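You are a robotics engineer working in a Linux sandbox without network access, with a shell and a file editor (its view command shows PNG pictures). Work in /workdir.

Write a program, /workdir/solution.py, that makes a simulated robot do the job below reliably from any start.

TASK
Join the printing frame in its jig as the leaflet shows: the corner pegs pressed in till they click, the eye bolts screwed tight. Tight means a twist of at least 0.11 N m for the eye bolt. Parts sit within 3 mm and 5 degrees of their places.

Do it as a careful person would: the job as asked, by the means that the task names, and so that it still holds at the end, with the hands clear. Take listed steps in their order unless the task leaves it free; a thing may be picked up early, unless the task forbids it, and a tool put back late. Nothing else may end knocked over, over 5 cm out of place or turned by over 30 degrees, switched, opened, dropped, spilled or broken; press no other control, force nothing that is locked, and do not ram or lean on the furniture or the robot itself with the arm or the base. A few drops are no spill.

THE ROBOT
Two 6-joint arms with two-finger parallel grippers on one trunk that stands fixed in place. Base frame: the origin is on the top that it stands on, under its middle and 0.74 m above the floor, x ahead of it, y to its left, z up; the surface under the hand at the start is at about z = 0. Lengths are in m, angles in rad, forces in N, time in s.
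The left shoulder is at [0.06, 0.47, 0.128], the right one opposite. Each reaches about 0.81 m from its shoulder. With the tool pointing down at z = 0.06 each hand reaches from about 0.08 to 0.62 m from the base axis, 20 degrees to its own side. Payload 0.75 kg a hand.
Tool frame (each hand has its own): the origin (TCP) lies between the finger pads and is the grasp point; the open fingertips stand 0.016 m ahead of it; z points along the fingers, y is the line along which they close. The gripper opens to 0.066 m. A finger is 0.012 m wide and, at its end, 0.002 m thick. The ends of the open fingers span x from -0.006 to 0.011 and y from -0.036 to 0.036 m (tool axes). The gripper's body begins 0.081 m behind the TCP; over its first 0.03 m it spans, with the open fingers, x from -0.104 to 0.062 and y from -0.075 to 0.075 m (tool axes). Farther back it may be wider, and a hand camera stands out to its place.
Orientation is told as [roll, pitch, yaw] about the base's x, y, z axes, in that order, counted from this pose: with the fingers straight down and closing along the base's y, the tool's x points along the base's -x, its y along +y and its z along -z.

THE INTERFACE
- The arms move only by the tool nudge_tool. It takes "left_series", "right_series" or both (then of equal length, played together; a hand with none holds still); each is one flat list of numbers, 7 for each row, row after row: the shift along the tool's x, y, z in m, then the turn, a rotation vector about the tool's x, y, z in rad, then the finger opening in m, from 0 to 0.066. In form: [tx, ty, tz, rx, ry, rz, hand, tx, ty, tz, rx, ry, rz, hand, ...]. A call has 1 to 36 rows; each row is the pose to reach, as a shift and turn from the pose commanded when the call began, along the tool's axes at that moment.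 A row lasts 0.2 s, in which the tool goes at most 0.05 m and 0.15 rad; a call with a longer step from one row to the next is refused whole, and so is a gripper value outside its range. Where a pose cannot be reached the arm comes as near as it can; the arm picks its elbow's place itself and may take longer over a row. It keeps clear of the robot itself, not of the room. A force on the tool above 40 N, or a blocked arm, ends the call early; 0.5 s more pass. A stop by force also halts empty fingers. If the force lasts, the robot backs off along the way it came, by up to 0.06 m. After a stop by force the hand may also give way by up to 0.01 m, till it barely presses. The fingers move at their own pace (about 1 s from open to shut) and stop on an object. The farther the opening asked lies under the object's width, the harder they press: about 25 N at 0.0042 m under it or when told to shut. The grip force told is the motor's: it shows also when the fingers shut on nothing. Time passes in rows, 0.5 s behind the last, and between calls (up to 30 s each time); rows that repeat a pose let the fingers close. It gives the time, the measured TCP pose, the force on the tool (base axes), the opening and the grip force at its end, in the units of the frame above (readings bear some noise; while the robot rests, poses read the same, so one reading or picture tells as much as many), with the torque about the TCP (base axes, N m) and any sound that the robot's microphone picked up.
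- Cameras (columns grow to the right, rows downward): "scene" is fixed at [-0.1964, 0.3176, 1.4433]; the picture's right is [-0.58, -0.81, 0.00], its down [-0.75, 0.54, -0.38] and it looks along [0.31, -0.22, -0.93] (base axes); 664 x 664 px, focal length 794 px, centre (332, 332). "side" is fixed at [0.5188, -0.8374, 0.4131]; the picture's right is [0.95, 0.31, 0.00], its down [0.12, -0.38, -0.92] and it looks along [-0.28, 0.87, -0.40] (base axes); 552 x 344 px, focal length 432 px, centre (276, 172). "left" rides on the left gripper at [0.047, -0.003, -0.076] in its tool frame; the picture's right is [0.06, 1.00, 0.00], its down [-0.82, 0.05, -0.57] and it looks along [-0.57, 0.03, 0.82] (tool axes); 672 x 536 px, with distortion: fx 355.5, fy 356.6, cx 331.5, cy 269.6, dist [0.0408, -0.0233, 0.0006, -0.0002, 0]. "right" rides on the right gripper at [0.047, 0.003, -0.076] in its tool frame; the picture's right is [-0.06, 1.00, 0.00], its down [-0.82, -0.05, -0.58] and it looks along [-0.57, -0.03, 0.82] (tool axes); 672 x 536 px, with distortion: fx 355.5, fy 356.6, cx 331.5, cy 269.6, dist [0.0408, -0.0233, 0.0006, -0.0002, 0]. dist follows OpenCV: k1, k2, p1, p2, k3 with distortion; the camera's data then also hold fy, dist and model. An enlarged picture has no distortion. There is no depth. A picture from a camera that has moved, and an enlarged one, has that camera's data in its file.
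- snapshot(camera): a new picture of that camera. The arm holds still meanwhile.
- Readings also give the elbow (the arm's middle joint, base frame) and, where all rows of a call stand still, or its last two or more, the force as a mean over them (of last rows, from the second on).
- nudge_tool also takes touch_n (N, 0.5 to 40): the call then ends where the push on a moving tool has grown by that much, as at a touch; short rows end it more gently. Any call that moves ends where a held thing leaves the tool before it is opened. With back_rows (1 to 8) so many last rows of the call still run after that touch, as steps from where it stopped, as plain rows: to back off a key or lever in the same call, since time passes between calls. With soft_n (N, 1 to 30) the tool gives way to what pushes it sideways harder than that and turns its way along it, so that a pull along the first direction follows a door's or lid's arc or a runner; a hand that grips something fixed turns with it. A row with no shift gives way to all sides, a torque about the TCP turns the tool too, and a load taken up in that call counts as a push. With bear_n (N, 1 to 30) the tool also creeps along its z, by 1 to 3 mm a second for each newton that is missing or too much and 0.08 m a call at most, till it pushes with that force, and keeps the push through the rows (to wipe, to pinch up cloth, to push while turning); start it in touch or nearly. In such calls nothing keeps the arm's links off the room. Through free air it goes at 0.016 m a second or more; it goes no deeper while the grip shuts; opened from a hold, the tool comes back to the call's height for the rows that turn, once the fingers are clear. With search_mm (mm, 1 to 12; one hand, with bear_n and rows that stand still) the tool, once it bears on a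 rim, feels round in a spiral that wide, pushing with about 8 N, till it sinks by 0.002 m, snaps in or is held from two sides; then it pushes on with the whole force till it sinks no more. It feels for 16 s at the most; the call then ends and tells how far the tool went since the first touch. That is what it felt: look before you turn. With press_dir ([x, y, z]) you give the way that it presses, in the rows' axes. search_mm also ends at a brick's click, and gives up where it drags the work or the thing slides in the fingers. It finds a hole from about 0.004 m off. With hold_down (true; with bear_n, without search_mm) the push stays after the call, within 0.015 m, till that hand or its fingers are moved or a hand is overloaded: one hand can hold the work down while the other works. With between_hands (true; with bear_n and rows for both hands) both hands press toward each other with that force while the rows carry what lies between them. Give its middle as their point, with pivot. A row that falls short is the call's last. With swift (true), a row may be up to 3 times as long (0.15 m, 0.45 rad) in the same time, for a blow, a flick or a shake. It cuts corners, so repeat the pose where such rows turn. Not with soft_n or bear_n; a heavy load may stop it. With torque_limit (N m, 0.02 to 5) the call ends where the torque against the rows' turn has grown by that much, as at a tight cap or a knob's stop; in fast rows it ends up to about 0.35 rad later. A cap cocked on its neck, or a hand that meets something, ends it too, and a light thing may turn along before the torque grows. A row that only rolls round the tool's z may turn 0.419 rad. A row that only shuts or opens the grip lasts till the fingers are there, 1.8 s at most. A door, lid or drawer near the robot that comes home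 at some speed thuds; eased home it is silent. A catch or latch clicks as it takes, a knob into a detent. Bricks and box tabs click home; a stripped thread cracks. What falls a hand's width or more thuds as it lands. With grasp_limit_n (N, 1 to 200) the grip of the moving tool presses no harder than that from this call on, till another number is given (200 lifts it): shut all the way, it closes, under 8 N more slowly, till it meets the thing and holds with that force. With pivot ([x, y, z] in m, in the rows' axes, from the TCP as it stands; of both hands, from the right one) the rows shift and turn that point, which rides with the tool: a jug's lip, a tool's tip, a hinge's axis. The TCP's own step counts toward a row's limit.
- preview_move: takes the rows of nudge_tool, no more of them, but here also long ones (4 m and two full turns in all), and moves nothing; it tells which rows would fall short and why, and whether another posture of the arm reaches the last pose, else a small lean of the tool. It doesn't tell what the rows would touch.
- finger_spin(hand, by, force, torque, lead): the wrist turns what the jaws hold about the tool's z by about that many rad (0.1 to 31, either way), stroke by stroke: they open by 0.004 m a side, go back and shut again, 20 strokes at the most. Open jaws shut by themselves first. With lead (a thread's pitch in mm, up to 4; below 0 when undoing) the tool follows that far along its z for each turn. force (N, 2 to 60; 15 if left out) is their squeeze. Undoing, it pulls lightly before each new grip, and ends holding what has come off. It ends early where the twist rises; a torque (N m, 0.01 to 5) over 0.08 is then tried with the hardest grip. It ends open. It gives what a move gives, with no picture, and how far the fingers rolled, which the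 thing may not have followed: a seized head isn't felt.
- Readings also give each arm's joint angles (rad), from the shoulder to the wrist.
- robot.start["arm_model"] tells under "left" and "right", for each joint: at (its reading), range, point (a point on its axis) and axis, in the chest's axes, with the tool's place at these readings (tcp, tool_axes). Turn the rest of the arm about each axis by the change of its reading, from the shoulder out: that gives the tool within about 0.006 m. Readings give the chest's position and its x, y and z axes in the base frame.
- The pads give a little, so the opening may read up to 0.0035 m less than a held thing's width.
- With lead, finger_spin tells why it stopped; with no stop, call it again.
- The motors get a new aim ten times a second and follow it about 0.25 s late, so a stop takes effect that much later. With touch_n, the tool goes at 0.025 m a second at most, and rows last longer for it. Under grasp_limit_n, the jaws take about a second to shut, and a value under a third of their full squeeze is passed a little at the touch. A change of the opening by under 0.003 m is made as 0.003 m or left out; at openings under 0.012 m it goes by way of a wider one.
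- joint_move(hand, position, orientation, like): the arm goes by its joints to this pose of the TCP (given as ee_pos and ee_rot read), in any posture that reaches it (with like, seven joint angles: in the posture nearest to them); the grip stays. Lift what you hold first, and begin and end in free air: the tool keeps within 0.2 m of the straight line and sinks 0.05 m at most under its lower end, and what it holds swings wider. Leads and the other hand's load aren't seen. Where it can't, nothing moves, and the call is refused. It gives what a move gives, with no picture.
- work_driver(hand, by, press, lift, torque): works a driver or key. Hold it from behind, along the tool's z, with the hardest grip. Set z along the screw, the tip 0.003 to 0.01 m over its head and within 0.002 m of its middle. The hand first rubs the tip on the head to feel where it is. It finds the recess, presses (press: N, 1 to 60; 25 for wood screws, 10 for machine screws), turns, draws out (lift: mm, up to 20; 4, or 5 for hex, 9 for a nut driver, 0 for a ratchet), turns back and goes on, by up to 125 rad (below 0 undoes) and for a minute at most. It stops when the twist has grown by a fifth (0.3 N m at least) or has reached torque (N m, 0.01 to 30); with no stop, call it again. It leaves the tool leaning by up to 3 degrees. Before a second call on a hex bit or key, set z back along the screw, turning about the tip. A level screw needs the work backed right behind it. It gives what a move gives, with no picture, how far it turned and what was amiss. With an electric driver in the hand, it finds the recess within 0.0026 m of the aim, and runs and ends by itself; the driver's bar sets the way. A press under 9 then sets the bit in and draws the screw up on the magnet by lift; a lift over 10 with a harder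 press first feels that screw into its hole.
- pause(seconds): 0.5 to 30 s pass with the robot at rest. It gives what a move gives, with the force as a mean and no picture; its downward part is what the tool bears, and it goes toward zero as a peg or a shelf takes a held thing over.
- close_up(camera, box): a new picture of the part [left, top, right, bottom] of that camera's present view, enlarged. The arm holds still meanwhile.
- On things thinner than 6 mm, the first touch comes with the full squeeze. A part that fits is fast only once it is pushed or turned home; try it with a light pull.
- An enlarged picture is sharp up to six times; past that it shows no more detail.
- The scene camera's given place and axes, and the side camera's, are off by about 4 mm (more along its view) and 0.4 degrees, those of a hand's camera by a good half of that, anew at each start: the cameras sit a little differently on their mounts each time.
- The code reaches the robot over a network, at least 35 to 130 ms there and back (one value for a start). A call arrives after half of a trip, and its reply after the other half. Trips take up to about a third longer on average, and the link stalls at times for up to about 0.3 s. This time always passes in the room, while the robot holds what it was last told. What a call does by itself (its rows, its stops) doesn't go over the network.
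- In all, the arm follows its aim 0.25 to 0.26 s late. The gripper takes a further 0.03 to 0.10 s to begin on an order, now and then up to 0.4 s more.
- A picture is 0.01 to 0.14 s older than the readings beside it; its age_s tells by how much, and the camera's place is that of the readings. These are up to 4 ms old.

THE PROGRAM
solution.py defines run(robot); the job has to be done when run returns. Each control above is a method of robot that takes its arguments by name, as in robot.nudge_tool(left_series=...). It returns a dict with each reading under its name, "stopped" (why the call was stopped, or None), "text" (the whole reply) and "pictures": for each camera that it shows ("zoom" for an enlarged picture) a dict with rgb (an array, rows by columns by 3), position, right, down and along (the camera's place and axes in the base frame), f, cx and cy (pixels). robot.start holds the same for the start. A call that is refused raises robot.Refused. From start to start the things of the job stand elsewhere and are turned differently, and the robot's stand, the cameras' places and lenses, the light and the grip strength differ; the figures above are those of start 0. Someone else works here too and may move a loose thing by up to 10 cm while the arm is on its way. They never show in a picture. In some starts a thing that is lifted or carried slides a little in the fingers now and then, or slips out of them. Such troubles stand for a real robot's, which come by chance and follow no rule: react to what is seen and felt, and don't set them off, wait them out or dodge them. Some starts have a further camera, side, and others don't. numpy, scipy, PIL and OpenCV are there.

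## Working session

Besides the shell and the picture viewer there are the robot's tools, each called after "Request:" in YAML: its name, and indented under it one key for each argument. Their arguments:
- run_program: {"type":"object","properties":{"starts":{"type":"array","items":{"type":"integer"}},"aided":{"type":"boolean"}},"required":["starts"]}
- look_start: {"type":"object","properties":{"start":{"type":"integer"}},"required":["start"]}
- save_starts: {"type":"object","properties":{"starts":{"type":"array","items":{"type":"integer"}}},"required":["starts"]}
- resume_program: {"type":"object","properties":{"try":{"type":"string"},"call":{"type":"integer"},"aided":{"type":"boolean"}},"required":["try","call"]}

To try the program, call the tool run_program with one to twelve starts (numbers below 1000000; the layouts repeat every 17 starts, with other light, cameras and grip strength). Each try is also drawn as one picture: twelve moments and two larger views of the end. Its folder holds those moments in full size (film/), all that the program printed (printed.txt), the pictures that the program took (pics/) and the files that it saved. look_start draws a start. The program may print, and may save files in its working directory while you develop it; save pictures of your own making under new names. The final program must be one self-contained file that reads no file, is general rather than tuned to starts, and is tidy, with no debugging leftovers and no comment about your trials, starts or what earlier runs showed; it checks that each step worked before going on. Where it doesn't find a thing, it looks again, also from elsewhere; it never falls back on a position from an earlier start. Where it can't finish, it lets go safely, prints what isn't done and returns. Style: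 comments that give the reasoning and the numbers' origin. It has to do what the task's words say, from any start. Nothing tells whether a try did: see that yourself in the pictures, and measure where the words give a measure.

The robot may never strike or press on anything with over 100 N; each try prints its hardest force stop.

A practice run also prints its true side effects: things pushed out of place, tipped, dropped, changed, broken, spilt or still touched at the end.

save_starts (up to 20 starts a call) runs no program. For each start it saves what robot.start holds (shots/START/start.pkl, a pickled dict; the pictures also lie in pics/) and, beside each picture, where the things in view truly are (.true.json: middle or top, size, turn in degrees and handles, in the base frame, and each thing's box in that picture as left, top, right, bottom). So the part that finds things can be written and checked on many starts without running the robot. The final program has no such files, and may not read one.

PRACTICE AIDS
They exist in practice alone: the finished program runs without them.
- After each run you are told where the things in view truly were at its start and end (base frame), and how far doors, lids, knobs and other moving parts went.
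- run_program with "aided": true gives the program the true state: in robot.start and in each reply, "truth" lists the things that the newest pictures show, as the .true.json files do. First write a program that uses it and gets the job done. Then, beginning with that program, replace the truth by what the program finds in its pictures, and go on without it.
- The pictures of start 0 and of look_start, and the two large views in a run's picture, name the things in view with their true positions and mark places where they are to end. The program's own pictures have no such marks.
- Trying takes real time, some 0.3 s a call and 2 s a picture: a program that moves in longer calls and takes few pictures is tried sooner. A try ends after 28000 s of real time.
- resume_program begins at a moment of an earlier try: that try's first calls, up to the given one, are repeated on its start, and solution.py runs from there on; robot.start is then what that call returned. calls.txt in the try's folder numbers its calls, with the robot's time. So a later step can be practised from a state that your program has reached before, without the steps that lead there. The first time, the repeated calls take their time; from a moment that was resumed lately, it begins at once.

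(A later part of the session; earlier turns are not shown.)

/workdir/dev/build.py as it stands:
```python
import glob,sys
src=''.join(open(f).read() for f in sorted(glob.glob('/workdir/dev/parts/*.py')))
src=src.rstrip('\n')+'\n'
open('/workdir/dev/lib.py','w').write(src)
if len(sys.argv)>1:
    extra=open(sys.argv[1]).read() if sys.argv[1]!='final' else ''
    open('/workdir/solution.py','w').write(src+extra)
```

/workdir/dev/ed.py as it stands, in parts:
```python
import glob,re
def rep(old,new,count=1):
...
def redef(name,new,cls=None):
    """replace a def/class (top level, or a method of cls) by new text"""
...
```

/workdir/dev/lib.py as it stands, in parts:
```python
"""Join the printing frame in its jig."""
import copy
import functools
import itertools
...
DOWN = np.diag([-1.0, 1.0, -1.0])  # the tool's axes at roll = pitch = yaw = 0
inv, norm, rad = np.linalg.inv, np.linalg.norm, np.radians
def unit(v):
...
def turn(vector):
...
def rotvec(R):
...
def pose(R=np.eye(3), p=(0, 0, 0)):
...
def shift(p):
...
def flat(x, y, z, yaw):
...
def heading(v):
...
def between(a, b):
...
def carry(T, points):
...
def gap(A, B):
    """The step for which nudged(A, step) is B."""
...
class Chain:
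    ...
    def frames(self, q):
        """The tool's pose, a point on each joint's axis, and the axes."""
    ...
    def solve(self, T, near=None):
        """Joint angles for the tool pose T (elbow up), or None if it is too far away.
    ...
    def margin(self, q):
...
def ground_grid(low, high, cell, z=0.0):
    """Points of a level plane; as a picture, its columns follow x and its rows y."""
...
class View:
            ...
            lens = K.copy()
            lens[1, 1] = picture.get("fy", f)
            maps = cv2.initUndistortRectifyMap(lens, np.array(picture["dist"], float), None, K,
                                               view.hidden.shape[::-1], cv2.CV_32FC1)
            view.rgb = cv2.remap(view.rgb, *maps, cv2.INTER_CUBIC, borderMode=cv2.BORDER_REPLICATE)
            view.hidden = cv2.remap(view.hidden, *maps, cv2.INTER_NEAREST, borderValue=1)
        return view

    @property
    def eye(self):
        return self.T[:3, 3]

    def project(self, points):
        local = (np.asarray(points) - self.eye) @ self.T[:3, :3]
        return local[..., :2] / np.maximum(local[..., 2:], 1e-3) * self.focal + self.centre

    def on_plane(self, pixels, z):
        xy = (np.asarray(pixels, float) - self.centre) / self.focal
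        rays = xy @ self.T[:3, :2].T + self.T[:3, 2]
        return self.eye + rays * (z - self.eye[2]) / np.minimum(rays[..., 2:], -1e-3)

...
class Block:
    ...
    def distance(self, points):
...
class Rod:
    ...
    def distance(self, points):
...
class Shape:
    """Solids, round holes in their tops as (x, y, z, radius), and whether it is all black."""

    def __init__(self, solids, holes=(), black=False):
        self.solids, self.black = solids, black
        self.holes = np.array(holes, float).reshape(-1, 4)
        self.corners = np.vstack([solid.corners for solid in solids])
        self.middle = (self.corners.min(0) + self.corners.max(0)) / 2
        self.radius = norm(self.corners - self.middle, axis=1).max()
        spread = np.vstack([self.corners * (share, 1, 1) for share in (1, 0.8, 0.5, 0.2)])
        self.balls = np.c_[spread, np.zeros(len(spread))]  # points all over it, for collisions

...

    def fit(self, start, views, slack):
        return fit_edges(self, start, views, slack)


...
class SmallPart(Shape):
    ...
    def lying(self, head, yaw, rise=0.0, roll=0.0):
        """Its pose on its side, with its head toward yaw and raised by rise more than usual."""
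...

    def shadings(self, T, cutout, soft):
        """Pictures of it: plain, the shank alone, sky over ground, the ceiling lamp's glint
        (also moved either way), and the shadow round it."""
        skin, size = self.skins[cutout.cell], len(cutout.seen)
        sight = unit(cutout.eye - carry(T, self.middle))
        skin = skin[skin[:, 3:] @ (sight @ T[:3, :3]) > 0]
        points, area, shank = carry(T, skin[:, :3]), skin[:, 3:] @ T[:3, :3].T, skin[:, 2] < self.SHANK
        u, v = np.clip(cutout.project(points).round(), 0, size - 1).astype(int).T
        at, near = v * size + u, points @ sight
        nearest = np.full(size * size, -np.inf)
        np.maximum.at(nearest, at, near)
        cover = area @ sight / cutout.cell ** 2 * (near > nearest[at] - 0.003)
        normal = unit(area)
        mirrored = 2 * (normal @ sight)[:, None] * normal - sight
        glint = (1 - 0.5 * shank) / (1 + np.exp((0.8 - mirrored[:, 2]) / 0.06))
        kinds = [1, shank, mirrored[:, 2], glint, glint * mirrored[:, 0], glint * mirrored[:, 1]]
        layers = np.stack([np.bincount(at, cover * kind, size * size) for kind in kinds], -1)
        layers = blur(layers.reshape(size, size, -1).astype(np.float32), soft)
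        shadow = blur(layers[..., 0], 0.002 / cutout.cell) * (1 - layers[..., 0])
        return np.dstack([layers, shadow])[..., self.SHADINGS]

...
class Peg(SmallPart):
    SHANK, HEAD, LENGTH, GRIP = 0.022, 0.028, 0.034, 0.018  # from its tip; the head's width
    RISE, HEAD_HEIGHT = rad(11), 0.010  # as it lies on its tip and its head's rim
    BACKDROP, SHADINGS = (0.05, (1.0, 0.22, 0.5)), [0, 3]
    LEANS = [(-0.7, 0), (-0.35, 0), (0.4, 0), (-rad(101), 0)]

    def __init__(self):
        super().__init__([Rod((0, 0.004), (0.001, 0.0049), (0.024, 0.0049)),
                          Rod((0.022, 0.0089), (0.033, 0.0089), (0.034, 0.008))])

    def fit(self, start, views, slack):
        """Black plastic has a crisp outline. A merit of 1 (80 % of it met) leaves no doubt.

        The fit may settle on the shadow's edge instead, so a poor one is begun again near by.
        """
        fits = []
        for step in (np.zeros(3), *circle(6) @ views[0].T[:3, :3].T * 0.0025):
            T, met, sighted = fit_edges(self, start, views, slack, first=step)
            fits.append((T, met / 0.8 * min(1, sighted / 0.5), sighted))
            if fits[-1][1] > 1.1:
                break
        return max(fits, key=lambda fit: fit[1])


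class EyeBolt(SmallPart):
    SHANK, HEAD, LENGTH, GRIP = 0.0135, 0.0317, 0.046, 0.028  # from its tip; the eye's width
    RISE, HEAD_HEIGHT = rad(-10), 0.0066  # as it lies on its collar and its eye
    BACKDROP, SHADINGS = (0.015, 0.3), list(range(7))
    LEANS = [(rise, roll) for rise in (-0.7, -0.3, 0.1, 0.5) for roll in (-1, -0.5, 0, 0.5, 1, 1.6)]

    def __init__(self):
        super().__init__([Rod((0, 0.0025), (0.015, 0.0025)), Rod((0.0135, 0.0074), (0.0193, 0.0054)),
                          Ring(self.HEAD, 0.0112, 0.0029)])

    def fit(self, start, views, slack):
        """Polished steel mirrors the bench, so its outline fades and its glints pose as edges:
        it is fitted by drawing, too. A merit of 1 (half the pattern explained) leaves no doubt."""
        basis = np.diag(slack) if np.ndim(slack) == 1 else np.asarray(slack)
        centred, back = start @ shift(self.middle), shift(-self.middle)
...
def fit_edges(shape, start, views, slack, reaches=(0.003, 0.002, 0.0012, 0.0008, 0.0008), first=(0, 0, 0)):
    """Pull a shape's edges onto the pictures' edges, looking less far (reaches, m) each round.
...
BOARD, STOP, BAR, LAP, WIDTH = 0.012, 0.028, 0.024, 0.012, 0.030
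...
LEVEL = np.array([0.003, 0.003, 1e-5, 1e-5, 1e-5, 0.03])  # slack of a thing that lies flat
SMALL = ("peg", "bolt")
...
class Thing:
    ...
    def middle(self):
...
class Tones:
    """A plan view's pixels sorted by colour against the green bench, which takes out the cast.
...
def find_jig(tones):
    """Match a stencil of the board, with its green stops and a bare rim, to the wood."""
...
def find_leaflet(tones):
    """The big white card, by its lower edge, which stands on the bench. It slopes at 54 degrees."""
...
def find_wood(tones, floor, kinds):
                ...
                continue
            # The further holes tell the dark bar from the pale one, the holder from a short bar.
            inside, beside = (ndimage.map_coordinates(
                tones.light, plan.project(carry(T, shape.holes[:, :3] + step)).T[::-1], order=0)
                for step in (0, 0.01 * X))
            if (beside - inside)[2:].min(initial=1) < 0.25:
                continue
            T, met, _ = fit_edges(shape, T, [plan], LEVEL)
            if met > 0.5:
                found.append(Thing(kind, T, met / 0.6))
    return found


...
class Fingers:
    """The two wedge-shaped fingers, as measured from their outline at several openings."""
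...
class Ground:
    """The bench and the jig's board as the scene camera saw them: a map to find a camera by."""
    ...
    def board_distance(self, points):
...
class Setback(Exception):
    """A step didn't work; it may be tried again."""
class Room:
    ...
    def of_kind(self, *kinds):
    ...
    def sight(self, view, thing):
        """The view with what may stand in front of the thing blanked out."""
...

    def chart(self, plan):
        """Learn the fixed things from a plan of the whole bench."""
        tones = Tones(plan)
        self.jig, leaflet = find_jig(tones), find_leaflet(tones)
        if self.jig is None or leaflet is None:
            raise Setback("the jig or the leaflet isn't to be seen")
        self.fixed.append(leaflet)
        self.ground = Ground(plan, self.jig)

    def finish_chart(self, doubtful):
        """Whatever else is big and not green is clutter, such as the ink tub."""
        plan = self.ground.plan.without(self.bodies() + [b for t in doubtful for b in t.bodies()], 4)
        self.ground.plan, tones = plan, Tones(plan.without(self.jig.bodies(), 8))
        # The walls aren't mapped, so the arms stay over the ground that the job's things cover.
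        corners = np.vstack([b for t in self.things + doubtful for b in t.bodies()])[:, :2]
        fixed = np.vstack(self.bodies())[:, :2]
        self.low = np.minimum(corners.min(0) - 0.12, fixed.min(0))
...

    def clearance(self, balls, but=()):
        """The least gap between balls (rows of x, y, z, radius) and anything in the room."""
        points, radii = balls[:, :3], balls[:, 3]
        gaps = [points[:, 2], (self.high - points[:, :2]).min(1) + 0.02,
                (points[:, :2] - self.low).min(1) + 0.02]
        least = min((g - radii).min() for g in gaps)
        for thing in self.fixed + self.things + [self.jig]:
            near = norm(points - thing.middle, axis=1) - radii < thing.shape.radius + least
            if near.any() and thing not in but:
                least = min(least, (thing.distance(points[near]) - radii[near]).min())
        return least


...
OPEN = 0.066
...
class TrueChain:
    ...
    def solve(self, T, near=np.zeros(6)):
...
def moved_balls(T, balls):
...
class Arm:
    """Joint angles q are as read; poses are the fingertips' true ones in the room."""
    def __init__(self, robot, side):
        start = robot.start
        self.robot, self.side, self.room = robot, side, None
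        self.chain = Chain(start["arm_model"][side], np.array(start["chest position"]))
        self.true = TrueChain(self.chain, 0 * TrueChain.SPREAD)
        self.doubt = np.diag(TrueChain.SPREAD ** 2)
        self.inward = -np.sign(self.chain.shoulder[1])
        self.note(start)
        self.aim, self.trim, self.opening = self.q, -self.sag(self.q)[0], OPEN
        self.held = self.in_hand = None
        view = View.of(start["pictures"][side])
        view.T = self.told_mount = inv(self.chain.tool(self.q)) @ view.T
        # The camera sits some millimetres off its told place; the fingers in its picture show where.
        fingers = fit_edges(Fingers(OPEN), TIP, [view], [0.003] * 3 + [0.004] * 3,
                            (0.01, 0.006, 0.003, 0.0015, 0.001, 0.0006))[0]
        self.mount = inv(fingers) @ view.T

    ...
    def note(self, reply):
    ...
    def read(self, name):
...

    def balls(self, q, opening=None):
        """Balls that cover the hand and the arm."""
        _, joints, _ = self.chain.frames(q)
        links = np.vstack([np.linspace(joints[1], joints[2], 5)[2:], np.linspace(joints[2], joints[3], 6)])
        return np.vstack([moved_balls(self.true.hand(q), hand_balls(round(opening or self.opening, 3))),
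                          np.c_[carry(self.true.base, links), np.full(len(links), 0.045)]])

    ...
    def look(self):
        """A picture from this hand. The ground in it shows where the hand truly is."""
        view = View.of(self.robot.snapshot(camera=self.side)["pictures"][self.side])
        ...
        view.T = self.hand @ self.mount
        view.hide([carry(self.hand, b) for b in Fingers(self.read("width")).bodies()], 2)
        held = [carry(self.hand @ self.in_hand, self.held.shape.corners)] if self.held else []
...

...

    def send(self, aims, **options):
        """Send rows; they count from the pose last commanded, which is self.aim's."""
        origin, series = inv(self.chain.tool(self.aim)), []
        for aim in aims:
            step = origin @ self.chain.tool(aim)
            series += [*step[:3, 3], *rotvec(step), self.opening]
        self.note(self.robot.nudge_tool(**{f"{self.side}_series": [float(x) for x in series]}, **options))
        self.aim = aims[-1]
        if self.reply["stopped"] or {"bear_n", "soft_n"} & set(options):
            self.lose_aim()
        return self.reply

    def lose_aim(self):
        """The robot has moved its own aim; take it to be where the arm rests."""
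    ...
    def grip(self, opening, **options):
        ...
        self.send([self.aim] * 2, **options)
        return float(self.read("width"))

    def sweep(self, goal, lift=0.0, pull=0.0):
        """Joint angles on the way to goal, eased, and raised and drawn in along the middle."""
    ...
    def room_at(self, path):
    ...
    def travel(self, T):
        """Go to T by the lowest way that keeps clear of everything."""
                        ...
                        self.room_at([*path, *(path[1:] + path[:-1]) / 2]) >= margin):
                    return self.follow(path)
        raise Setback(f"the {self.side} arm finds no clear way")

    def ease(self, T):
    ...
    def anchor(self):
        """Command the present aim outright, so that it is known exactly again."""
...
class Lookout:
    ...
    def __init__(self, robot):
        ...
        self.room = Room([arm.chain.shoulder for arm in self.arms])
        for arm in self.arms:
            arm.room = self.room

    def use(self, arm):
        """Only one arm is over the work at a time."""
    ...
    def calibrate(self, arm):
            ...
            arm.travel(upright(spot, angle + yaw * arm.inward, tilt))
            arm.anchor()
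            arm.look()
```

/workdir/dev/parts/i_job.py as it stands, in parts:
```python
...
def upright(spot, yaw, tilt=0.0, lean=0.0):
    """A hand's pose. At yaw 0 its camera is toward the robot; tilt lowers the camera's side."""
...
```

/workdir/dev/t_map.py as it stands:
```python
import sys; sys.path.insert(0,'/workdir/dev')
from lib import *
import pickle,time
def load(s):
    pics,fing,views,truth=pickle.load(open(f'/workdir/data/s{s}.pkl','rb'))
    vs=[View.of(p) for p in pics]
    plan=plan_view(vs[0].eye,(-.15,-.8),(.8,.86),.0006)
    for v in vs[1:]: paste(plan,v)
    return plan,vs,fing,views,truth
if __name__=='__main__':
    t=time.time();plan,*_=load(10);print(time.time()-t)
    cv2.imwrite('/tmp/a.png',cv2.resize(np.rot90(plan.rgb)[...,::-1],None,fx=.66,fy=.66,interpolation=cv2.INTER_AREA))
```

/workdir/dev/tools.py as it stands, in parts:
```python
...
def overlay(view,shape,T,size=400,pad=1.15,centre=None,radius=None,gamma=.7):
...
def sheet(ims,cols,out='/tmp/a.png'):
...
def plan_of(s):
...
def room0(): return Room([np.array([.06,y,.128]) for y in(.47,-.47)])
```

```bash
cd /workdir/dev; ./py - <<'E'
from ed import *
rep("import copy\n","import collections\nimport copy\n")
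rep("""        self.aim, self.trim, self.opening = self.q, -self.sag(self.q)[0], OPEN
""","""        self.aim, self.trim, self.opening = self.q, np.zeros((2, 6)), OPEN
        self.width_bias = self.read("width") - OPEN
""")
rep('''    def balls(self, q, opening=None):''','''    @property
    def width(self):
        return max(0.0, float(self.read("width") - self.width_bias))

    def balls(self, q, opening=None):''')
rep('round(opening or self.opening, 3)','round(max(self.opening, self.width) if opening is None else opening, 3)')
rep('Fingers(self.read("width"))','Fingers(self.width)')
redef('sag','''
    def lead(self, q, way):
        """How far the aims must lie beyond q: by the sag under gravity and, for a joint that is to
        move (way 1 or -1), by its friction's dead band. Both were read off slow moves to and fro;
        the trim learns what differs on the day."""
        _, joints, _ = self.chain.frames(q)
        out, fore = norm((joints[3] - joints[1])[:2]), norm((joints[3] - joints[2])[:2])
        sag = np.array([0, -0.037 * out, -0.035 * fore, 0, 0, 0])
        band = np.array([0.0025, 0.004 + 0.016 * out, 0.007, 0.0015, 0.003, 0.002])
        return sag + self.trim[0] + way * (band + self.trim[1])
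''','Arm')
redef('send','''
    def send(self, aims, **options):
        """Send rows; they count from the pose last commanded, which is self.aim's."""
        origin, series = inv(self.chain.tool(self.aim)), []
        for aim in aims:
            step = origin @ self.chain.tool(aim)
            series += [*step[:3, 3], *rotvec(step), self.opening]
        self.note(self.robot.nudge_tool(**{f"{self.side}_series": [float(x) for x in series]}, **options))
        self.aim = aims[-1]
        if self.reply["stopped"] or "bear_n" in options:  # then the robot has moved its own aim
            self.aim = self.q + self.lead(self.q, 0)
        return self.reply
''','Arm')
redef('lose_aim','''
    def reach(self, T):
        q = self.true.solve(T, self.q)
        if q is None or self.chain.margin(q) < 0.02:
            raise Setback(f"the {self.side} arm can't reach there")
        return q
''','Arm')
redef('follow','''
    def follow(self, path):
        """Go through joint angles in free air. Rows end a millimetre or two off their aim."""
        aims = [q + self.lead(q, 0) for q in path]
        for k in range(0, len(aims), 36):
            if self.send(aims[k:k + 36])["stopped"]:
                raise Setback(f"the {self.side} arm was stopped: {self.reply['stopped']}")
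''','Arm')
redef('line','''
    def step(self, T, free=True):
        """A short move by the joints, which repeats to 0.25 mm. A joint that is nearly right is
        aimed at the middle of its dead band, where it rests. Misses in free air teach the trim."""
        goal = self.reach(T)
        way = np.sign(goal - self.q) * (np.abs(goal - self.q) > 0.0008)
        aim = goal + self.lead(goal, way)
        tool = self.chain.tool(aim)
        try:
            self.note(self.robot.joint_move(
                hand=self.side, position=tool[:3, 3].tolist(),
                orientation=Rotation.from_matrix(tool[:3, :3] @ DOWN).as_euler("xyz").tolist(),
                like=np.insert(aim * self.chain.sign, 2, 0).tolist()))
        except self.robot.Refused as refusal:
            raise Setback(f"the {self.side} arm refuses a move: {refusal}") from None
        self.aim = aim
        if free:
            self.trim += np.clip(goal - self.q, -0.008, 0.008) * np.array([0.35 * way ** 2, 0.2 * way])
''','Arm')
redef('settle','''
    def settle(self, T, within=0.0004):
        """Step to T until the readings agree. Sideways errors count most."""
        for _ in range(7):
            self.step(T)
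            if norm(gap(self.hand, T) * (1, 1, 0.4, 0.02, 0.02, 0.08)) < within:
                break
''','Arm')
redef('anchor','''
    def lower(self, T, pace=0.003):
        """Go straight down to T in steps, or until something holds the hand up; a step then
        presses with 10 to 20 N. Gives how far above T the hand has stayed."""
        height = self.hand[2, 3] - T[2, 3]
        for aimed in np.linspace(height, 0, 2 + int(max(height, 0) / pace))[1:]:
            self.step(shift(Z * aimed) @ T, free=False)
            height = self.hand[2, 3] - T[2, 3]
            if height > aimed + 0.0015 and self.read("force")[2] > 3:
                break
        return height

    def rise(self, by):
        self.step(shift(Z * by) @ self.hand, free=False)
''','Arm')
rep('''        return float(self.read("width"))''','''        return self.width''')
rep('''                    return self.follow(path)
''','''                    self.follow(path)
                    return self.step(T)
''')
rep('''            arm.anchor()
''','')
rep('''        for arm in self.arms:
            arm.room = self.room
''','''        for arm in self.arms:
            arm.room = self.room
            arm.rise(0)  # from here on its aim is known
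''')
# plan scale
redef('chart','''
    def chart(self, plan):
        """Learn the fixed things from a plan of the whole bench."""
        tones = Tones(plan)
        self.jig, leaflet = find_jig(tones), find_leaflet(tones)
        if self.jig is None or leaflet is None:
            raise Setback("the jig or the leaflet isn't to be seen")
        # The camera's told height may be 1 % off; the jig's size shows by how much. Its eased
        # edges make it look 2 mm farther away than it is.
        depth = np.r_[unit(plan.eye - self.jig.middle) * 0.03, 0, 0, 0]
        T = self.jig.shape.fit(self.jig.T, [plan], np.c_[np.diag(LEVEL), depth])[0]
        plan.T = shift(-Z * (T[2, 3] + 0.002)) @ plan.T
        self.jig.T = self.jig.shape.fit(shift(-Z * T[2, 3]) @ T, [plan], LEVEL)[0]
        self.fixed.append(leaflet)
        self.ground = Ground(plan, self.jig)
''','Room')
rep("            if met > 0.5:\n                found.append(Thing(kind, T, met / 0.6))","            if met > 0.63:\n                found.append(Thing(kind, T, met / 0.6))")
E
python3 - <<'E'
import pickle
s=pickle.load(open('/workdir/shots/0/start.pkl','rb'))
print({k:v for k,v in s.items() if k not in('pictures','text')})
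E
```

```text
{'stopped': None, 'clock': 0.0, 'left_ee_pos': [0.3237, 0.1403, 0.218], 'left_ee_rot': [0.014, 0.009, -0.006], 'left_force': [-1.1, 0.0, -0.7], 'left_wrist_torque': [-0.01, -0.02, 0.01], 'left_width': 0.0659, 'left_gripper_force': 0.1, 'left_joint angles': [0.897, 0.227, 0.0, 1.309, 0.0, 1.623, 0.892], 'left_elbow': [0.1382, 0.372, 0.4069], 'right_ee_pos': [0.3381, -0.0996, 0.217], 'right_ee_rot': [-0.014, 0.011, 0.007], 'right_force': [-0.4, 0.4, -0.6], 'right_wrist_torque': [0.03, -0.02, -0.02], 'right_width': 0.0659, 'right_gripper_force': 0.1, 'right_joint angles': [0.927, 0.387, 0.0, 1.072, 0.0, 1.7, 0.918], 'right_elbow': [0.1611, -0.3351, 0.3829], 'chest position': [-0.0001, 0.0001, 0.1281], 'chest axes': [[1.0, -0.0002, 0.0], [0.0002, 1.0, 0.0], [0.0, 0.0, 1.0]], 'arm_model': {'left': {'at': [0.89658, 0.22689, 0.0, 1.30812, -0.0007, 1.62298, 0.89134], 'range': [[-3.05433, 3.05433], [-1.81514, 1.22173], [0.0, 0.0], [0.03491, 3.10669], [-3.05433, 3.05433], [-1.8326, 2.19911], [-3.05433, 3.05433]], 'point': [[0.06, 0.47, -0.048], [0.06, 0.47, 0.0], [0.06, 0.47, 0.0], [0.1384, 0.3719, 0.2789], [0.2631, 0.2158, 0.2861], [0.3255, 0.1377, 0.2896], [0.3245, 0.1391, 0.1849]], 'axis': [[0.0, 0.0, -1.0], [0.7812, 0.6243, 0.0], [0.0, 0.0, 0.0], [0.7812, 0.6243, 0.0], [-0.6239, 0.7807, -0.0357], [0.7812, 0.6243, 0.0007], [0.0098, -0.0133, 0.9999]], 'slides': [False, False, False, False, False, False, False], 'tcp': [0.3237, 0.1404, 0.0899], 'tool_axes': [[-1.0, 0.0044, 0.009], [0.0046, 0.9999, 0.0133], [-0.009, 0.0133, -0.9999]]}, 'right': {'at': [0.92677, 0.38676, 0.0, 1.0725, 0.00035, 1.69908, 0.91839], 'range': [[-3.05433, 3.05433], [-1.81514, 1.22173], [0.0, 0.0], [0.03491, 3.10669], [-3.05433, 3.05433], [-1.8326, 2.19911], [-3.05433, 3.05433]], 'point': [[0.06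, -0.47, -0.048], [0.06, -0.47, 0.0], [0.06, -0.47, 0.0], [0.1611, -0.3354, 0.2554], [0.2804, -0.1765, 0.2777], [0.3401, -0.097, 0.2888], [0.339, -0.0984, 0.1841]], 'axis': [[0.0, 0.0, 1.0], [-0.7997, 0.6005, 0.0], [0.0, 0.0, 0.0], [-0.7997, 0.6005, 0.0], [0.5967, 0.7947, 0.1113], [-0.7997, 0.6004, 0.0003], [-0.0103, -0.0133, -0.9999]], 'slides': [False, False, False, False, False, False, False], 'tcp': [0.3381, -0.0997, 0.0891], 'tool_axes': [[-0.9999, -0.0075, 0.0097], [-0.0076, 0.9999, -0.0132], [-0.0096, -0.0133, -0.9999]]}}}
```

```bash
cd /workdir/dev; git mv parts/i_job.py parts/i_look.py 2>/dev/null || mv parts/i_job.py parts/i_look.py
cat > parts/j_plan.py <<'E'


# ---------------------------------------------------------------- planning a move

HOVER = 0.045  # the hand stops this far above a thing or a place, to look
Hold = collections.namedtuple("Hold", "cost arm grasp opening goal release")


def above(T, height=HOVER):
    return shift(Z * height) @ T


def tilt_of(T):
    return between(T[:3, 2], -Z)


class Planner:
    """Chooses the arm, the grasp and, where no one grasp serves at both ends, a stopover.

    A grasp is the hand's pose in the thing's axes. The wrist can't lie flat on the bench, so a
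    peg or bolt is stood up by taking it with the hand tilted one way and tilting it the other.
    """

    def __init__(self, room, arms, thing):
        self.room, self.arms, self.thing, self.shape = room, arms, thing, thing.shape

    def grasps(self, T):
        """(cost, grasp) for the thing resting at T."""
        if self.thing.kind not in SMALL:
            return [(12 * abs(along), upright((along, 0, 0.009), yaw, tilt)) for yaw in (0, np.pi)
                    for along in (0, 0.02, -0.02, 0.04, -0.04) for tilt in (0, 0.25, -0.25, 0.5, -0.5)]
        head, found = carry(T, Z * self.shape.HEAD), []
        floor = carry(T, self.shape.corners)[:, 2].min()
        askew = rad(range(0, 180, 30)) if abs(T[2, 2]) > 0.9 else self.shape.ASKEW
        for yaw, flip, tilt in itertools.product(askew, (0, np.pi), self.shape.TILTS):
            H = upright(head, heading(T[:3, 2]) + yaw + flip, tilt)
            # The fingertips pass the head's middle as far as their lower corner allows.
            depth = (head[2] - floor - 0.0018 - 0.005 * abs(np.sin(tilt))) / np.cos(tilt)
            found.append((abs(yaw), inv(T) @ H @ shift(Z * min(depth, 0.005))))
        return found

    def strain(self, arm, H):
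        """How awkward a pose of the hand is; infinite where it can't be had."""
        ease = min(arm.ease(H), arm.ease(above(H))) if tilt_of(H) < 1.08 else -1
        return np.inf if ease < 0 else tilt_of(H) ** 2 + 1.5 * max(0, 0.3 - ease)

    def opening(self, arm, H, gaps):
        """The widest opening that has room at H, of those that leave these gaps a side; or None."""
        for opening in self.shape.GRIP + 2 * np.array(gaps):
            balls = np.vstack([arm.balls(arm.true.solve(T), opening) for T in (H, above(H))])
            if self.room.clearance(balls, [self.thing]) > 0.001:
                return opening

    def takes(self, T, choices):
        """Those of the holds in choices that can take the thing at T, with their openings."""
        for hold in choices:
            cost = hold.cost + self.strain(hold.arm, T @ hold.grasp)
            opening = cost < np.inf and self.opening(hold.arm, T @ hold.grasp, (0.007, 0.004, 0.002))
            if opening:
                yield hold._replace(cost=cost + 0.002 / (opening - self.shape.GRIP), opening=opening)

    def leaves(self, goals, choices):
        """Those that can leave it at one of the goals, each with the goal that suits it best."""
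        for hold in choices:
            costs = [self.strain(hold.arm, goal @ hold.grasp) for goal in goals]
            for k in np.argsort(costs)[:np.isfinite(costs).sum()]:
                release = self.opening(hold.arm, goals[k] @ hold.grasp, (0.005, 0.003))
                if release:
                    yield hold._replace(cost=hold.cost + costs[k], goal=goals[k], release=release)
                    break

    def holds(self, T, arms):
        return [Hold(cost, arm, grasp, 0, None, 0) for cost, grasp in self.grasps(T) for arm in arms]

    def direct(self, goals, arms):
        """The best hold that takes the thing to one of the goals with one of these arms, or None."""
        holds = self.takes(self.thing.T, self.holds(self.thing.T, arms))
        return min(self.leaves(goals, holds), key=lambda hold: hold.cost, default=None)

    def vacant(self, T):
        """Whether the thing would lie flat at T, and apart from the others."""
        balls = moved_balls(T, self.shape.balls)
        outside = self.room.ground.board_distance(balls[:, :3])
        # Only a bar may stop over on the jig, in the lane between the long bars' places.
        lane = np.abs(carry(inv(self.room.jig.T), balls[:, :3])[:, 1]).max() < 0.04
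        if outside.min() < 0.015 and not (lane and outside.max() < 0.01 and self.thing.kind not in SMALL):
            return False
        return self.room.clearance(balls, [self.thing, self.room.jig], floor=-1) > 0.015

    def stopover(self, firsts, resting, goals=None, arms=()):
        """The best of the holds in firsts that lays the thing down, turned like resting, on a
        spot from which one of the arms could take it on to one of the goals; or None."""
        level = self.shape.at_rest()
        legs = [(list(firsts), resting)]
        if goals is not None:
            legs.append((list(self.leaves(goals, self.holds(level, arms))), level))
        grid = ground_grid((0.07, self.room.low[1] + 0.1), (0.5, self.room.high[1] - 0.1), 0.02)
        spots = np.array([flat(x, y, self.room.ground.height((x, y, 0)), 0) for x, y, _ in grid.reshape(-1, 3)])
        spots = np.concatenate([spots @ flat(0, 0, 0, yaw) for yaw in rad(range(0, 360, 15))])
        # A quick first ranking: the wrist is at ease 0.25 to 0.53 m from the shoulder.
        rank = 0.3 * norm(spots[:, :3, 3] - self.thing.middle, axis=1)
        for holds, T in legs:
            costs = [np.full(len(spots), np.inf)]
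            for hold in holds:
                wrist = (spots @ (T @ hold.grasp @ (0, 0, -0.22, 1)))[:, :3] - hold.arm.chain.shoulder
                excess = np.maximum(np.abs(norm(wrist, axis=1) - 0.39) - 0.14, 0)
                costs.append(np.where(excess < 0.06, hold.cost + tilt_of(T @ hold.grasp) ** 2 + 8 * excess, np.inf))
            rank += np.min(costs, 0)
        found = []
        for spot in spots[np.argsort(rank)[:np.isfinite(rank).sum()]]:
            if self.vacant(spot @ level):
                onward = [min((h.cost for h in self.takes(spot @ T, holds)), default=np.inf) for holds, T in legs[1:]]
                if sum(onward) < np.inf:
                    best = sorted(self.leaves([spot @ resting], legs[0][0]), key=lambda hold: hold.cost)[:1]
                    found += [hold._replace(cost=hold.cost + sum(onward)) for hold in best]
            if len(found) == 4:
                break
        return min(found, key=lambda hold: hold.cost, default=None)

    def resting(self, T):
        """The pose T brought to the origin and down to the ground, heading along x."""
        if self.thing.kind not in SMALL:
            return np.eye(4)
        T = pose(turn(-Z * heading(T[:3, 2])) @ T[:3, :3]) @ shift(-Z * self.shape.HEAD)
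        return above(T, -carry(T, self.shape.corners)[:, 2].min())

    def by_stopover(self, goals, arms):
        T = self.thing.T
        return self.stopover(self.takes(T, self.holds(T, self.arms)), self.resting(T), goals, arms)
E
./py - <<'E'
from ed import *
rep('''    def clearance(self, balls, but=()):''','''    def clearance(self, balls, but=(), floor=0.0):''')
rep('gaps = [points[:, 2], (','gaps = [points[:, 2] - floor, (')
rep('''    def fit(self, start, views, slack):
        return fit_edges(self, start, views, slack)
''','''    def at_rest(self):
        return np.eye(4)

    def fit(self, start, views, slack):
        """Its pose near start, a merit (1 leaves no doubt: for wood, 60 % of the edges met), and
        the share of it that is in sight."""
        T, met, sighted = fit_edges(self, start, views, slack)
        return T, met / 0.6, sighted
''')
rep('''and whether it is all black."""
''','''and whether it is all black."""
    GRIP = 0.03  # the width at which it is held
''')
rep('''    def shadings(self, T, cutout, soft):''','''    def at_rest(self):
        return self.lying(Z * self.HEAD_HEIGHT, 0)

    def shadings(self, T, cutout, soft):''')
rep('''    LEANS = [(-0.7, 0), (-0.35, 0), (0.4, 0), (-rad(101), 0)]
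''','''    LEANS = [(-0.7, 0), (-0.35, 0), (0.4, 0), (-rad(101), 0)]
    ASKEW, TILTS = (0,), (0, 0.3, -0.3, 0.55, -0.45, -0.55, -0.65, 0.8)  # how a hand may take it
''')
rep('''for roll in (-1, -0.5, 0, 0.5, 1, 1.6)]
''','''for roll in (-1, -0.5, 0, 0.5, 1, 1.6)]
    ASKEW, TILTS = (0, 0.4, -0.4, 0.8, -0.8), (0, 0.3, -0.3, 0.55, -0.55, -0.7, -0.75)
''')
E
./py build.py
cat > t_plan.py <<'E'
from tools import *
np.set_printoptions(suppress=True,precision=2,linewidth=170)
class R: pass
def setup(s):
    r=R();r.start=pickle.load(open(f'/workdir/shots/{s}/start.pkl','rb'))
    arms=[Arm(r,x) for x in('left','right')]
    plan,tr=plan_of(s);room=room0();room.chart(plan)
    for t in tr:
        if t.kind in SMALL:
            h=carry(t.T,Z*t.shape.HEAD);h[2]=room.ground.height(h)+t.shape.HEAD_HEIGHT;t.T=t.shape.lying(h,heading(t.T[:3,2]))
    room.things=tr;room.finish_chart([])
    for a in arms:a.room=room
    return room,arms
def uprights(T,hole,depth): return [T@flat(*hole[:2],hole[2]-depth,y) for y in rad(range(0,360,15))]
for s in map(int,sys.argv[1:]):
    room,arms=setup(s);J=room.jig.T;o=[];t00=time.time()
    def mv(t,goals,A=arms,only=False):
        w=t.kind[:2]+':'
        for i in range(3):
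            P=Planner(room,arms,t);h=None if only else P.direct(goals,A);fin=h is not None
            h=h or P.by_stopover(goals,A)
            if h is None: w+='FAIL';t.T=goals[0];break
            a=h.arm
            try:
                for T,held in((t.T,None),(h.goal,t)):
                    a.held=held;a.in_hand=inv(h.grasp);a.opening=h.opening
                    if held: room.things.remove(t)
                    a.follow=lambda p:None;a.step=lambda T:None;a.travel(above(T@h.grasp));a.q=a.true.solve(above(T@h.grasp))
            except Setback: w+='NOWAY%d'%bool(a.held)
            if t not in room.things: room.things.append(t)
            a.held=None
            w+='%s%.1f/%.1f'%(h.arm.side[0],tilt_of(t.T@h.grasp),tilt_of(h.goal@h.grasp));t.T=h.goal
            if not fin: w+='@%.2f,%.2f>'%tuple(t.middle[:2])
            if fin or only: break
        o.append(w)
    bh,ph=room.of_kind('bolt holder')[0],room.of_kind('peg holder')[0]
    stands=[[g for k in h.shape.holes for g in uprights(h.T,k,.009)] for h in(bh,ph)]
    for t in room.of_kind('bolt'):
        if room.ground.board_distance(t.middle)<.02: mv(t,stands[0],arms[:1],True)
    sh=room.of_kind('short bar')
    for t,g in((room.of_kind('dark bar')[0],flat(0,.075,BOARD,0)),(room.of_kind('pale bar')[0],flat(0,-.075,BOARD,0)),(sh[0],flat(-.105,0,BOARD,np.pi/2)),(sh[1],flat(.105,0,BOARD,np.pi/2))): mv(t,[J@g,J@g@flat(0,0,0,np.pi)])
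    for t,(b,k) in zip(room.of_kind('peg'),itertools.product(sh,(0,1))): mv(t,uprights(b.T,b.shape.holes[k],.016))
    for t,x in zip(room.of_kind('bolt'),(-.05,.05)):
        H=upright(carry(J,(x,.075,.06)),0);k=int(arms[0].ease(H)<.1);mv(t,stands[k],arms[k:k+1]);t.T=J@shift((x,.075,.025));o.append('%.2f'%arms[k].ease(above(H)))
    print(s,J[:2,3],*o,'%.0fs'%(time.time()-t00),flush=True)
E
(./py t_plan.py 0 1 2 3 4 5 6 7 & ./py t_plan.py 8 9 10 11 12 13 14; wait)
```

```text
8 [ 0.33 -0.01] bo:l0.0/0.0@0.18,0.11> da:l0.2/0.2 pa:l0.0/0.0 sh:NOWAY0l0.5/0.5 sh:r0.0/0.0 pe:r0.0/0.0@0.48,-0.18>r0.6/0.7 pe:r0.6/0.8 pe:r0.6/0.7 pe:r0.3/1.1 bo:l0.8/1.0 0.27 bo:l0.0/0.0@0.17,0.11>r0.7/1.0 0.37 7s
0 [0.27 0.1 ] da:l0.0/0.0 pa:l0.0/0.0 sh:r0.2/0.2@0.11,-0.03>l0.2/0.2 sh:r0.0/0.0 pe:FAIL pe:NOWAY1r0.6/0.8 pe:r0.7/0.7 pe:r0.0/0.0@0.31,-0.20>r0.6/0.7 bo:l0.3/0.3@0.32,0.54>l0.7/1.0 0.81 bo:l0.7/1.1 0.57 7s
9 [ 0.28 -0.04] da:l0.2/0.2 pa:l0.0/0.0 sh:r0.2/0.3 sh:r0.0/0.0 pe:r0.6/0.7 pe:r0.7/0.7 pe:r0.6/0.8 pe:r0.6/0.8 bo:l0.3/0.3@0.18,0.27>l0.7/1.0 0.30 bo:l0.0/0.0@0.29,0.15>r0.7/1.0 0.70 4s
1 [ 0.33 -0.  ] bo:r0.0/0.0@0.16,-0.07> da:l0.2/0.3 pa:l0.0/0.0 sh:r0.0/0.0@0.13,-0.03>l0.0/0.0 sh:r0.0/0.0 pe:FAIL pe:r0.7/0.7 pe:FAIL pe:FAIL bo:l0.0/0.0@0.28,0.43>l0.7/1.0 0.36 bo:l0.0/0.0@0.16,-0.06>r0.7/1.1 0.37 8s
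10 [0.29 0.01] bo:l0.0/0.0@0.44,0.17> bo:FAIL da:l0.0/0.0 pa:l0.0/0.0 sh:r0.5/0.5@0.09,-0.05>NOWAY1l0.5/0.5 sh:r0.0/0.0 pe:r0.8/0.6 pe:r0.5/0.9 pe:r0.6/0.7 pe:r0.5/0.9 bo:l0.0/0.0 0.57 bo:l0.0/0.0@0.15,0.20>r0.7/1.0 0.51 9s
2 [ 0.28 -0.05] bo:l0.3/0.3@0.38,0.13> da:l0.3/0.2 pa:l0.0/0.0 sh:r0.3/0.2 sh:r0.2/0.2 pe:r0.8/0.6 pe:r0.7/0.7 pe:r0.3/1.1 pe:r0.3/0.3@0.33,-0.50>r0.6/0.7 bo:l0.7/1.0 0.21 bo:l0.0/0.0@0.31,0.14>r0.7/1.0 0.70 7s
11 [0.34 0.09] bo:l0.0/0.0@0.18,0.14> da:l0.0/0.0 pa:l0.0/0.0 sh:l0.0/0.0 sh:r0.0/0.0 pe:NOWAY1r0.5/0.9 pe:r0.5/0.9 pe:r0.6/0.7 pe:l0.3/0.3@0.48,0.18>l0.7/0.7 bo:l0.0/0.0@0.28,0.42>l0.8/1.0 0.68 bo:l0.0/0.0@0.19,0.14>l0.8/1.0 0.21 8s
3 [0.33 0.  ] bo:FAIL bo:r0.0/0.0@0.16,-0.03> da:l0.2/0.3 pa:l0.0/0.0 sh:r0.0/0.0@0.11,-0.04>l0.0/0.0 sh:r0.0/0.0 pe:r0.6/0.8 pe:r0.6/0.7 pe:r0.5/0.9 pe:r0.0/0.0@0.42,-0.47>r0.6/0.7 bo:l0.0/0.0 0.36 bo:l0.0/0.0@0.18,-0.02>r0.8/1.0 0.31 9s
12 [0.29 0.05] bo:l0.3/0.3@0.22,0.23> da:l0.0/0.0 pa:l0.0/0.0 sh:r0.0/0.0@0.27,-0.01>l0.0/0.0 sh:r0.0/0.0 pe:r0.6/0.8 pe:FAIL pe:r0.7/0.7 pe:r0.3/0.3@0.43,-0.06>l0.6/0.7 bo:l0.0/0.0@0.32,0.54>l0.7/1.0 0.70 bo:l0.7/1.0 0.18 6s
4 [ 0.34 -0.1 ] bo:l0.0/0.0@0.40,0.08> da:NOWAY1l0.5/0.5 pa:l0.2/0.3 sh:r0.0/0.0 sh:r0.0/0.0 pe:r0.8/0.6 pe:r0.6/0.7 pe:r0.0/0.0@0.26,-0.59>r0.6/0.7 pe:r0.8/0.6 bo:l0.0/0.0@0.32,0.15>r0.7/1.0 0.30 bo:l0.0/0.0@0.37,0.09>r0.7/1.0 0.70 7s
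13 [0.28 0.05] bo:FAIL bo:l0.3/0.3@0.12,0.15> da:l0.0/0.0 pa:l0.0/0.0 sh:r0.0/0.0@0.13,-0.05>l0.0/0.0 sh:r0.3/0.2 pe:NOWAY1r0.3/1.1 pe:NOWAY0r0.0/0.0@0.16,-0.27>r0.7/0.7 pe:r0.0/0.0@0.28,-0.27>r0.7/0.7 pe:r0.6/0.7 bo:l0.0/0.0 0.71 bo:l0.0/0.0@0.13,0.16>l0.7/1.0 0.23 8s
5 [0.34 0.11] bo:l0.0/0.0@0.50,0.18> bo:FAIL da:l0.0/0.0 pa:l0.0/0.0 sh:l0.3/0.2 sh:r0.0/0.0 pe:l0.6/0.8 pe:r0.6/0.8 pe:FAIL pe:r0.6/0.7 bo:l0.0/0.0 0.72 bo:l0.0/0.0@0.49,0.19>l0.8/1.0 0.35 6s
14 [0.34 0.09] da:l0.0/0.0 pa:l0.0/0.0 sh:r0.0/0.0@0.17,-0.03>l0.0/0.0 sh:r0.0/0.0 pe:r0.0/0.0@0.42,-0.10>l0.6/0.8 pe:FAIL pe:r0.6/0.8 pe:r0.3/1.1 bo:l0.8/1.0 0.67 bo:l0.7/1.0 0.20 4s
6 [ 0.34 -0.  ] da:l0.3/0.3 pa:l0.0/0.0 sh:r0.0/0.0@0.11,-0.05>l0.0/0.0 sh:r0.0/0.0 pe:r0.3/1.1 pe:r0.3/0.3@0.34,-0.19>r0.7/0.7 pe:r0.6/0.7 pe:r0.8/0.6 bo:l0.0/0.0@0.45,0.39>l0.7/1.0 0.22 bo:l0.0/0.0@0.21,0.18>r0.7/1.0 0.27 6s
7 [0.33 0.01] bo:NOWAY0l0.0/0.0@0.41,0.20> da:l0.2/0.3 pa:l0.0/0.0 sh:r0.0/0.0@0.11,-0.05>l0.0/0.0 sh:r0.0/0.0 pe:r0.5/0.9 pe:r0.6/0.7@0.39,-0.30>r0.6/0.7 pe:r0.6/0.7 pe:r0.6/0.7 bo:l0.0/0.0@0.42,0.19>l0.7/1.0 0.39 bo:l0.0/0.0@0.17,0.20>r0.7/1.0 0.31 7s
```

```bash
cd /workdir/dev; ./py - <<'E'
from ed import *
rep("(0, 0.3, -0.3, 0.55, -0.45, -0.55, -0.65, 0.8)","(0, 0.3, -0.3, 0.55, -0.45, -0.55, -0.65)")
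rep('''        if self.thing.kind not in SMALL:
            return np.eye(4)
''','''        if self.thing.kind != "bolt":
            return self.shape.at_rest()
''')
s=open('t_plan.py').read()
s=s.replace("if h is None: w+='FAIL';","if h is None: w+='FAIL(%s|%s)'%tuple(''.join(x.arm.side[0] for x in l) for l in(P.takes(t.T,P.holds(t.T,arms)),P.leaves(goals,P.holds(t.shape.at_rest(),A))));")
s=s.replace("except Setback: w+='NOWAY%d'%bool(a.held)","""except Setback:
                w+='NOWAY%d'%bool(a.held);g=a.true.solve(above(T@h.grasp));print(a.q,g)
                for l,p in((.06,0),(.2,.15)):
                    path=a.sweep(g,l,p);print('  ',round(a.chain.margin(path),2),np.array([a.room_at([q])*1e3 for q in path[::2]]).astype(int))""")
open('t_plan.py','w').write(s)
E
./py build.py; (./py t_plan.py 0 1 4 5 7 & ./py t_plan.py 8 10 11 12 13 14; wait)
```

```text
[-1.18  0.62  1.13 -0.    1.39  0.4 ] [-1.57  1.05  0.46  0.4   1.33 -0.96]
   0.17 [29 27 18  8  3  9 13]
   0.17 [30 40 52 49 42 34 21  2 11 10]
8 [ 0.33 -0.01] bo:l0.0/0.0@0.18,0.11> da:l0.2/0.2 pa:l0.0/0.0 sh:NOWAY0l0.5/0.5 sh:r0.0/0.0 pe:r0.0/0.0@0.48,-0.18>r0.6/0.7 pe:r0.6/0.8 pe:r0.6/0.7 pe:r0.3/1.1 bo:l0.8/1.0 0.27 bo:l0.0/0.0@0.17,0.11>r0.7/1.0 0.37 6s
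[0.68 0.67 1.22 0.58 1.16 1.64] [ 1.2   0.96  0.66 -0.18  0.71  0.25]
   0.27 [24 25 23 21 18 15 12  9  5  2  3  5  8]
   0.27 [24 36 48 50 50 48 45 43 40 37 34 28 12  5  9]
0 [0.27 0.1 ] da:l0.0/0.0 pa:l0.0/0.0 sh:r0.2/0.2@0.11,-0.03>l0.2/0.2 sh:r0.0/0.0 pe:FAIL(|lrlrlrlrlr) pe:NOWAY1r0.6/0.8 pe:r0.7/0.7 pe:r0.0/0.0@0.30,-0.21>r0.6/0.7 bo:l0.3/0.3@0.32,0.54>l0.7/1.0 0.81 bo:l0.7/1.1 0.57 7s
1 [ 0.33 -0.  ] bo:r0.0/0.0@0.16,-0.07> da:l0.2/0.3 pa:l0.0/0.0 sh:r0.0/0.0@0.13,-0.03>l0.0/0.0 sh:r0.0/0.0 pe:FAIL(|lrlrlrlrlr) pe:r0.7/0.7 pe:FAIL(|lrlrlrlrlr) pe:FAIL(|lrlrlrlrlr) bo:l0.0/0.0@0.28,0.43>l0.7/1.0 0.36 bo:l0.0/0.0@0.16,-0.06>r0.7/1.1 0.37 9s
[-1.38  0.39  1.66 -0.48  0.75 -2.13] [-1.25  0.21  1.91  0.59  0.95  1.56]
   0.84 [  3   7  17  -1 -18 -18  -9   5   9   5   4  -4  -4  -3   1  12  26  31  34  36  32  20]
   0.85 [  3   6 -11 -30 -23 -12   6  31  59  68  65  55  57  59  69  75  75  75  75  74  73  43  20]
10 [0.29 0.01] bo:l0.0/0.0@0.44,0.17> bo:FAIL(|llll) da:l0.0/0.0 pa:l0.0/0.0 sh:r0.5/0.5@0.09,-0.05>NOWAY1l0.5/0.5 sh:r0.0/0.0 pe:r0.7/0.7 pe:r0.5/0.9 pe:r0.6/0.7 pe:r0.5/0.9 bo:l0.0/0.0 0.57 bo:l0.0/0.0@0.15,0.20>r0.7/1.0 0.51 9s
[0.32 0.44 1.58 0.5  1.12 1.46] [ 1.1   0.99  0.66 -0.07  0.57  0.08]
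   0.23 [26 37 44 40 35 30 25 20 14  8  2  4  8 11]
   0.23 [26 57 64 64 62 59 56 52 48 43 38 31 19  3 10]
11 [0.34 0.09] bo:l0.0/0.0@0.18,0.14> da:l0.0/0.0 pa:l0.0/0.0 sh:l0.0/0.0 sh:r0.0/0.0 pe:NOWAY1r0.5/0.9 pe:r0.5/0.9 pe:r0.6/0.7 pe:l0.3/0.3@0.48,0.18>l0.7/0.7 bo:l0.0/0.0@0.28,0.42>l0.8/1.0 0.68 bo:l0.0/0.0@0.19,0.14>l0.8/1.0 0.21 7s
[-0.65  0.42  1.61  0.39  0.71  2.35] [-0.92  1.01  0.5  -0.31  1.24 -2.45]
   0.21 [ 45  49  48  46  44  35  24  13   3  -4 -10 -13 -13 -12  -9  -5  -5   5   4   1   3   6   8  10  12]
   0.21 [42 58 63 65 65 64 63 62 60 58 57 55 53 51 48 46 43 41 38 34 31 25 18  5  9 12]
4 [ 0.34 -0.1 ] bo:l0.0/0.0@0.40,0.08> da:NOWAY1l0.5/0.5 pa:l0.2/0.3 sh:r0.0/0.0 sh:r0.0/0.0 pe:r0.6/0.8 pe:r0.6/0.7 pe:r0.0/0.0@0.26,-0.58>r0.6/0.7 pe:r0.3/1.1 bo:l0.0/0.0@0.32,0.15>r0.7/1.0 0.30 bo:l0.0/0.0@0.37,0.09>r0.7/1.0 0.70 7s
12 [0.29 0.05] bo:l0.3/0.3@0.22,0.23> da:l0.0/0.0 pa:l0.0/0.0 sh:r0.0/0.0@0.27,-0.01>l0.0/0.0 sh:r0.0/0.0 pe:r0.6/0.8 pe:FAIL(|lrlrlrlrlr) pe:r0.7/0.7 pe:r0.3/0.3@0.44,-0.13>r0.6/0.8 bo:l0.0/0.0@0.32,0.54>l0.7/1.0 0.70 bo:l0.7/1.0 0.18 5s
5 [0.34 0.11] bo:l0.0/0.0@0.50,0.18> bo:FAIL(|llll) da:l0.0/0.0 pa:l0.0/0.0 sh:l0.3/0.2 sh:r0.0/0.0 pe:l0.6/0.8 pe:r0.6/0.8 pe:FAIL(|lrlrlrlrlr) pe:r0.6/0.7 bo:l0.0/0.0 0.72 bo:l0.0/0.0@0.49,0.19>l0.8/1.0 0.35 6s
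[-0.97  0.62  0.68  0.    1.86 -0.96] [-0.9   0.88  0.68  0.    1.58 -2.75]
   0.3 [29 30 28 25 22 18 15 11  7  1  4]
   0.21 [29 39 53 54 53 51 48 45 42 36 20  3  4]
7 [0.33 0.01] bo:NOWAY0l0.0/0.0@0.41,0.20> da:l0.2/0.3 pa:l0.0/0.0 sh:r0.0/0.0@0.11,-0.05>l0.0/0.0 sh:r0.0/0.0 pe:r0.5/0.9 pe:r0.6/0.6@0.39,-0.30>r0.5/0.9 pe:r0.6/0.7 pe:r0.6/0.7 bo:l0.0/0.0@0.42,0.19>l0.7/1.0 0.39 bo:l0.0/0.0@0.17,0.20>r0.7/1.0 0.31 7s
[ 0.9  -0.32  2.51  0.06  0.65  2.97] [ 1.32  0.86  1.   -1.15  0.77  1.47]
   0.1 [33 45 52 57 68 67 61 60 56 48 40 29 18  5  2]
   0.09 [25  2 17 31 51 73 75 74 72 68 62 54 42 23  5  2]
[ 0.9  -0.32  2.51  0.06  0.65  2.97] [ 1.05 -0.5   2.61  0.    1.03 -2.02]
   0.11 [30 29 35 41 34 29 26 25 24 24 24 24 23 21 18 16 14 12 10  8  6  0 -4 -4  0  5]
   0.09 [ 24  -5 -15 -13 -19 -24 -28 -31 -33 -36 -38 -40 -43 -45 -47 -49 -51 -53 -55 -56 -57 -57 -55 -49 -32  -2]
13 [0.28 0.05] bo:FAIL(|llll) bo:l0.3/0.3@0.12,0.15> da:l0.0/0.0 pa:l0.0/0.0 sh:r0.0/0.0@0.13,-0.05>l0.0/0.0 sh:r0.3/0.2 pe:NOWAY1r0.3/1.1 pe:NOWAY0r0.0/0.0@0.16,-0.27>r0.6/0.7 pe:r0.0/0.0@0.26,-0.27>r0.6/0.7 pe:r0.6/0.7 bo:l0.0/0.0 0.71 bo:l0.0/0.0@0.13,0.16>l0.7/1.0 0.23 9s
14 [0.34 0.09] da:l0.0/0.0 pa:l0.0/0.0 sh:r0.0/0.0@0.17,-0.03>l0.0/0.0 sh:r0.0/0.0 pe:r0.0/0.0@0.42,-0.10>l0.6/0.8 pe:FAIL(|lrlrlrlrlr) pe:r0.6/0.8 pe:r0.3/1.1 bo:l0.8/1.0 0.67 bo:l0.7/1.0 0.20 4s
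```

```bash
cd /workdir/dev; cat > /tmp/t.py <<'E'
import sys;sys.argv=sys.argv[:1]
from t_plan import *
ims=[]
for s in range(15):
    room,arms=setup(s);plan,_=plan_of(s)
    for t in room.of_kind(*SMALL):
        keep=room.things;room.things=[u for u in keep if 'bar' not in u.kind or t.kind=='bolt']
        P=Planner(room,arms,t)
        if not list(P.takes(t.T,P.holds(t.T,arms))):
            h=carry(t.T,Z*t.shape.HEAD);d=sorted((round(float(u.distance(h))*1e3),u.kind) for u in room.things+room.fixed+[room.jig] if u is not t)[:2]
            print(s,t.kind,h,d);ims.append(cv2.putText(overlay(plan,t.shape,t.T,300,3.5),f'{s}',(2,14),0,.5,(255,255,0)))
        room.things=keep
sheet(ims,4)
E
./py /tmp/t.py
```

```text
0 peg [ 0.4  -0.29  0.01] [(16, 'peg holder'), (87, 'peg')]
1 peg [ 0.2  -0.16  0.01] [(9, 'peg'), (14, 'jig')]
1 peg [ 0.21 -0.1   0.01] [(0, 'jig'), (37, 'peg')]
1 peg [ 0.22 -0.16  0.01] [(6, 'peg'), (10, 'jig')]
3 bolt [0.29 0.15 0.01] [(5, 'jig'), (48, 'pale bar')]
5 peg [ 0.13 -0.21  0.01] [(3, 'peg holder'), (152, 'stand')]
5 bolt [0.21 0.18 0.01] [(11, 'jig'), (101, 'pale bar')]
10 bolt [0.2  0.16 0.01] [(9, 'jig'), (58, 'pale bar')]
12 peg [ 0.38 -0.35  0.01] [(12, 'peg holder'), (138, 'peg')]
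13 bolt [0.37 0.21 0.01] [(11, 'jig'), (69, 'pale bar')]
14 peg [0.21 0.05 0.01] [(12, 'jig'), (93, 'peg')]
```

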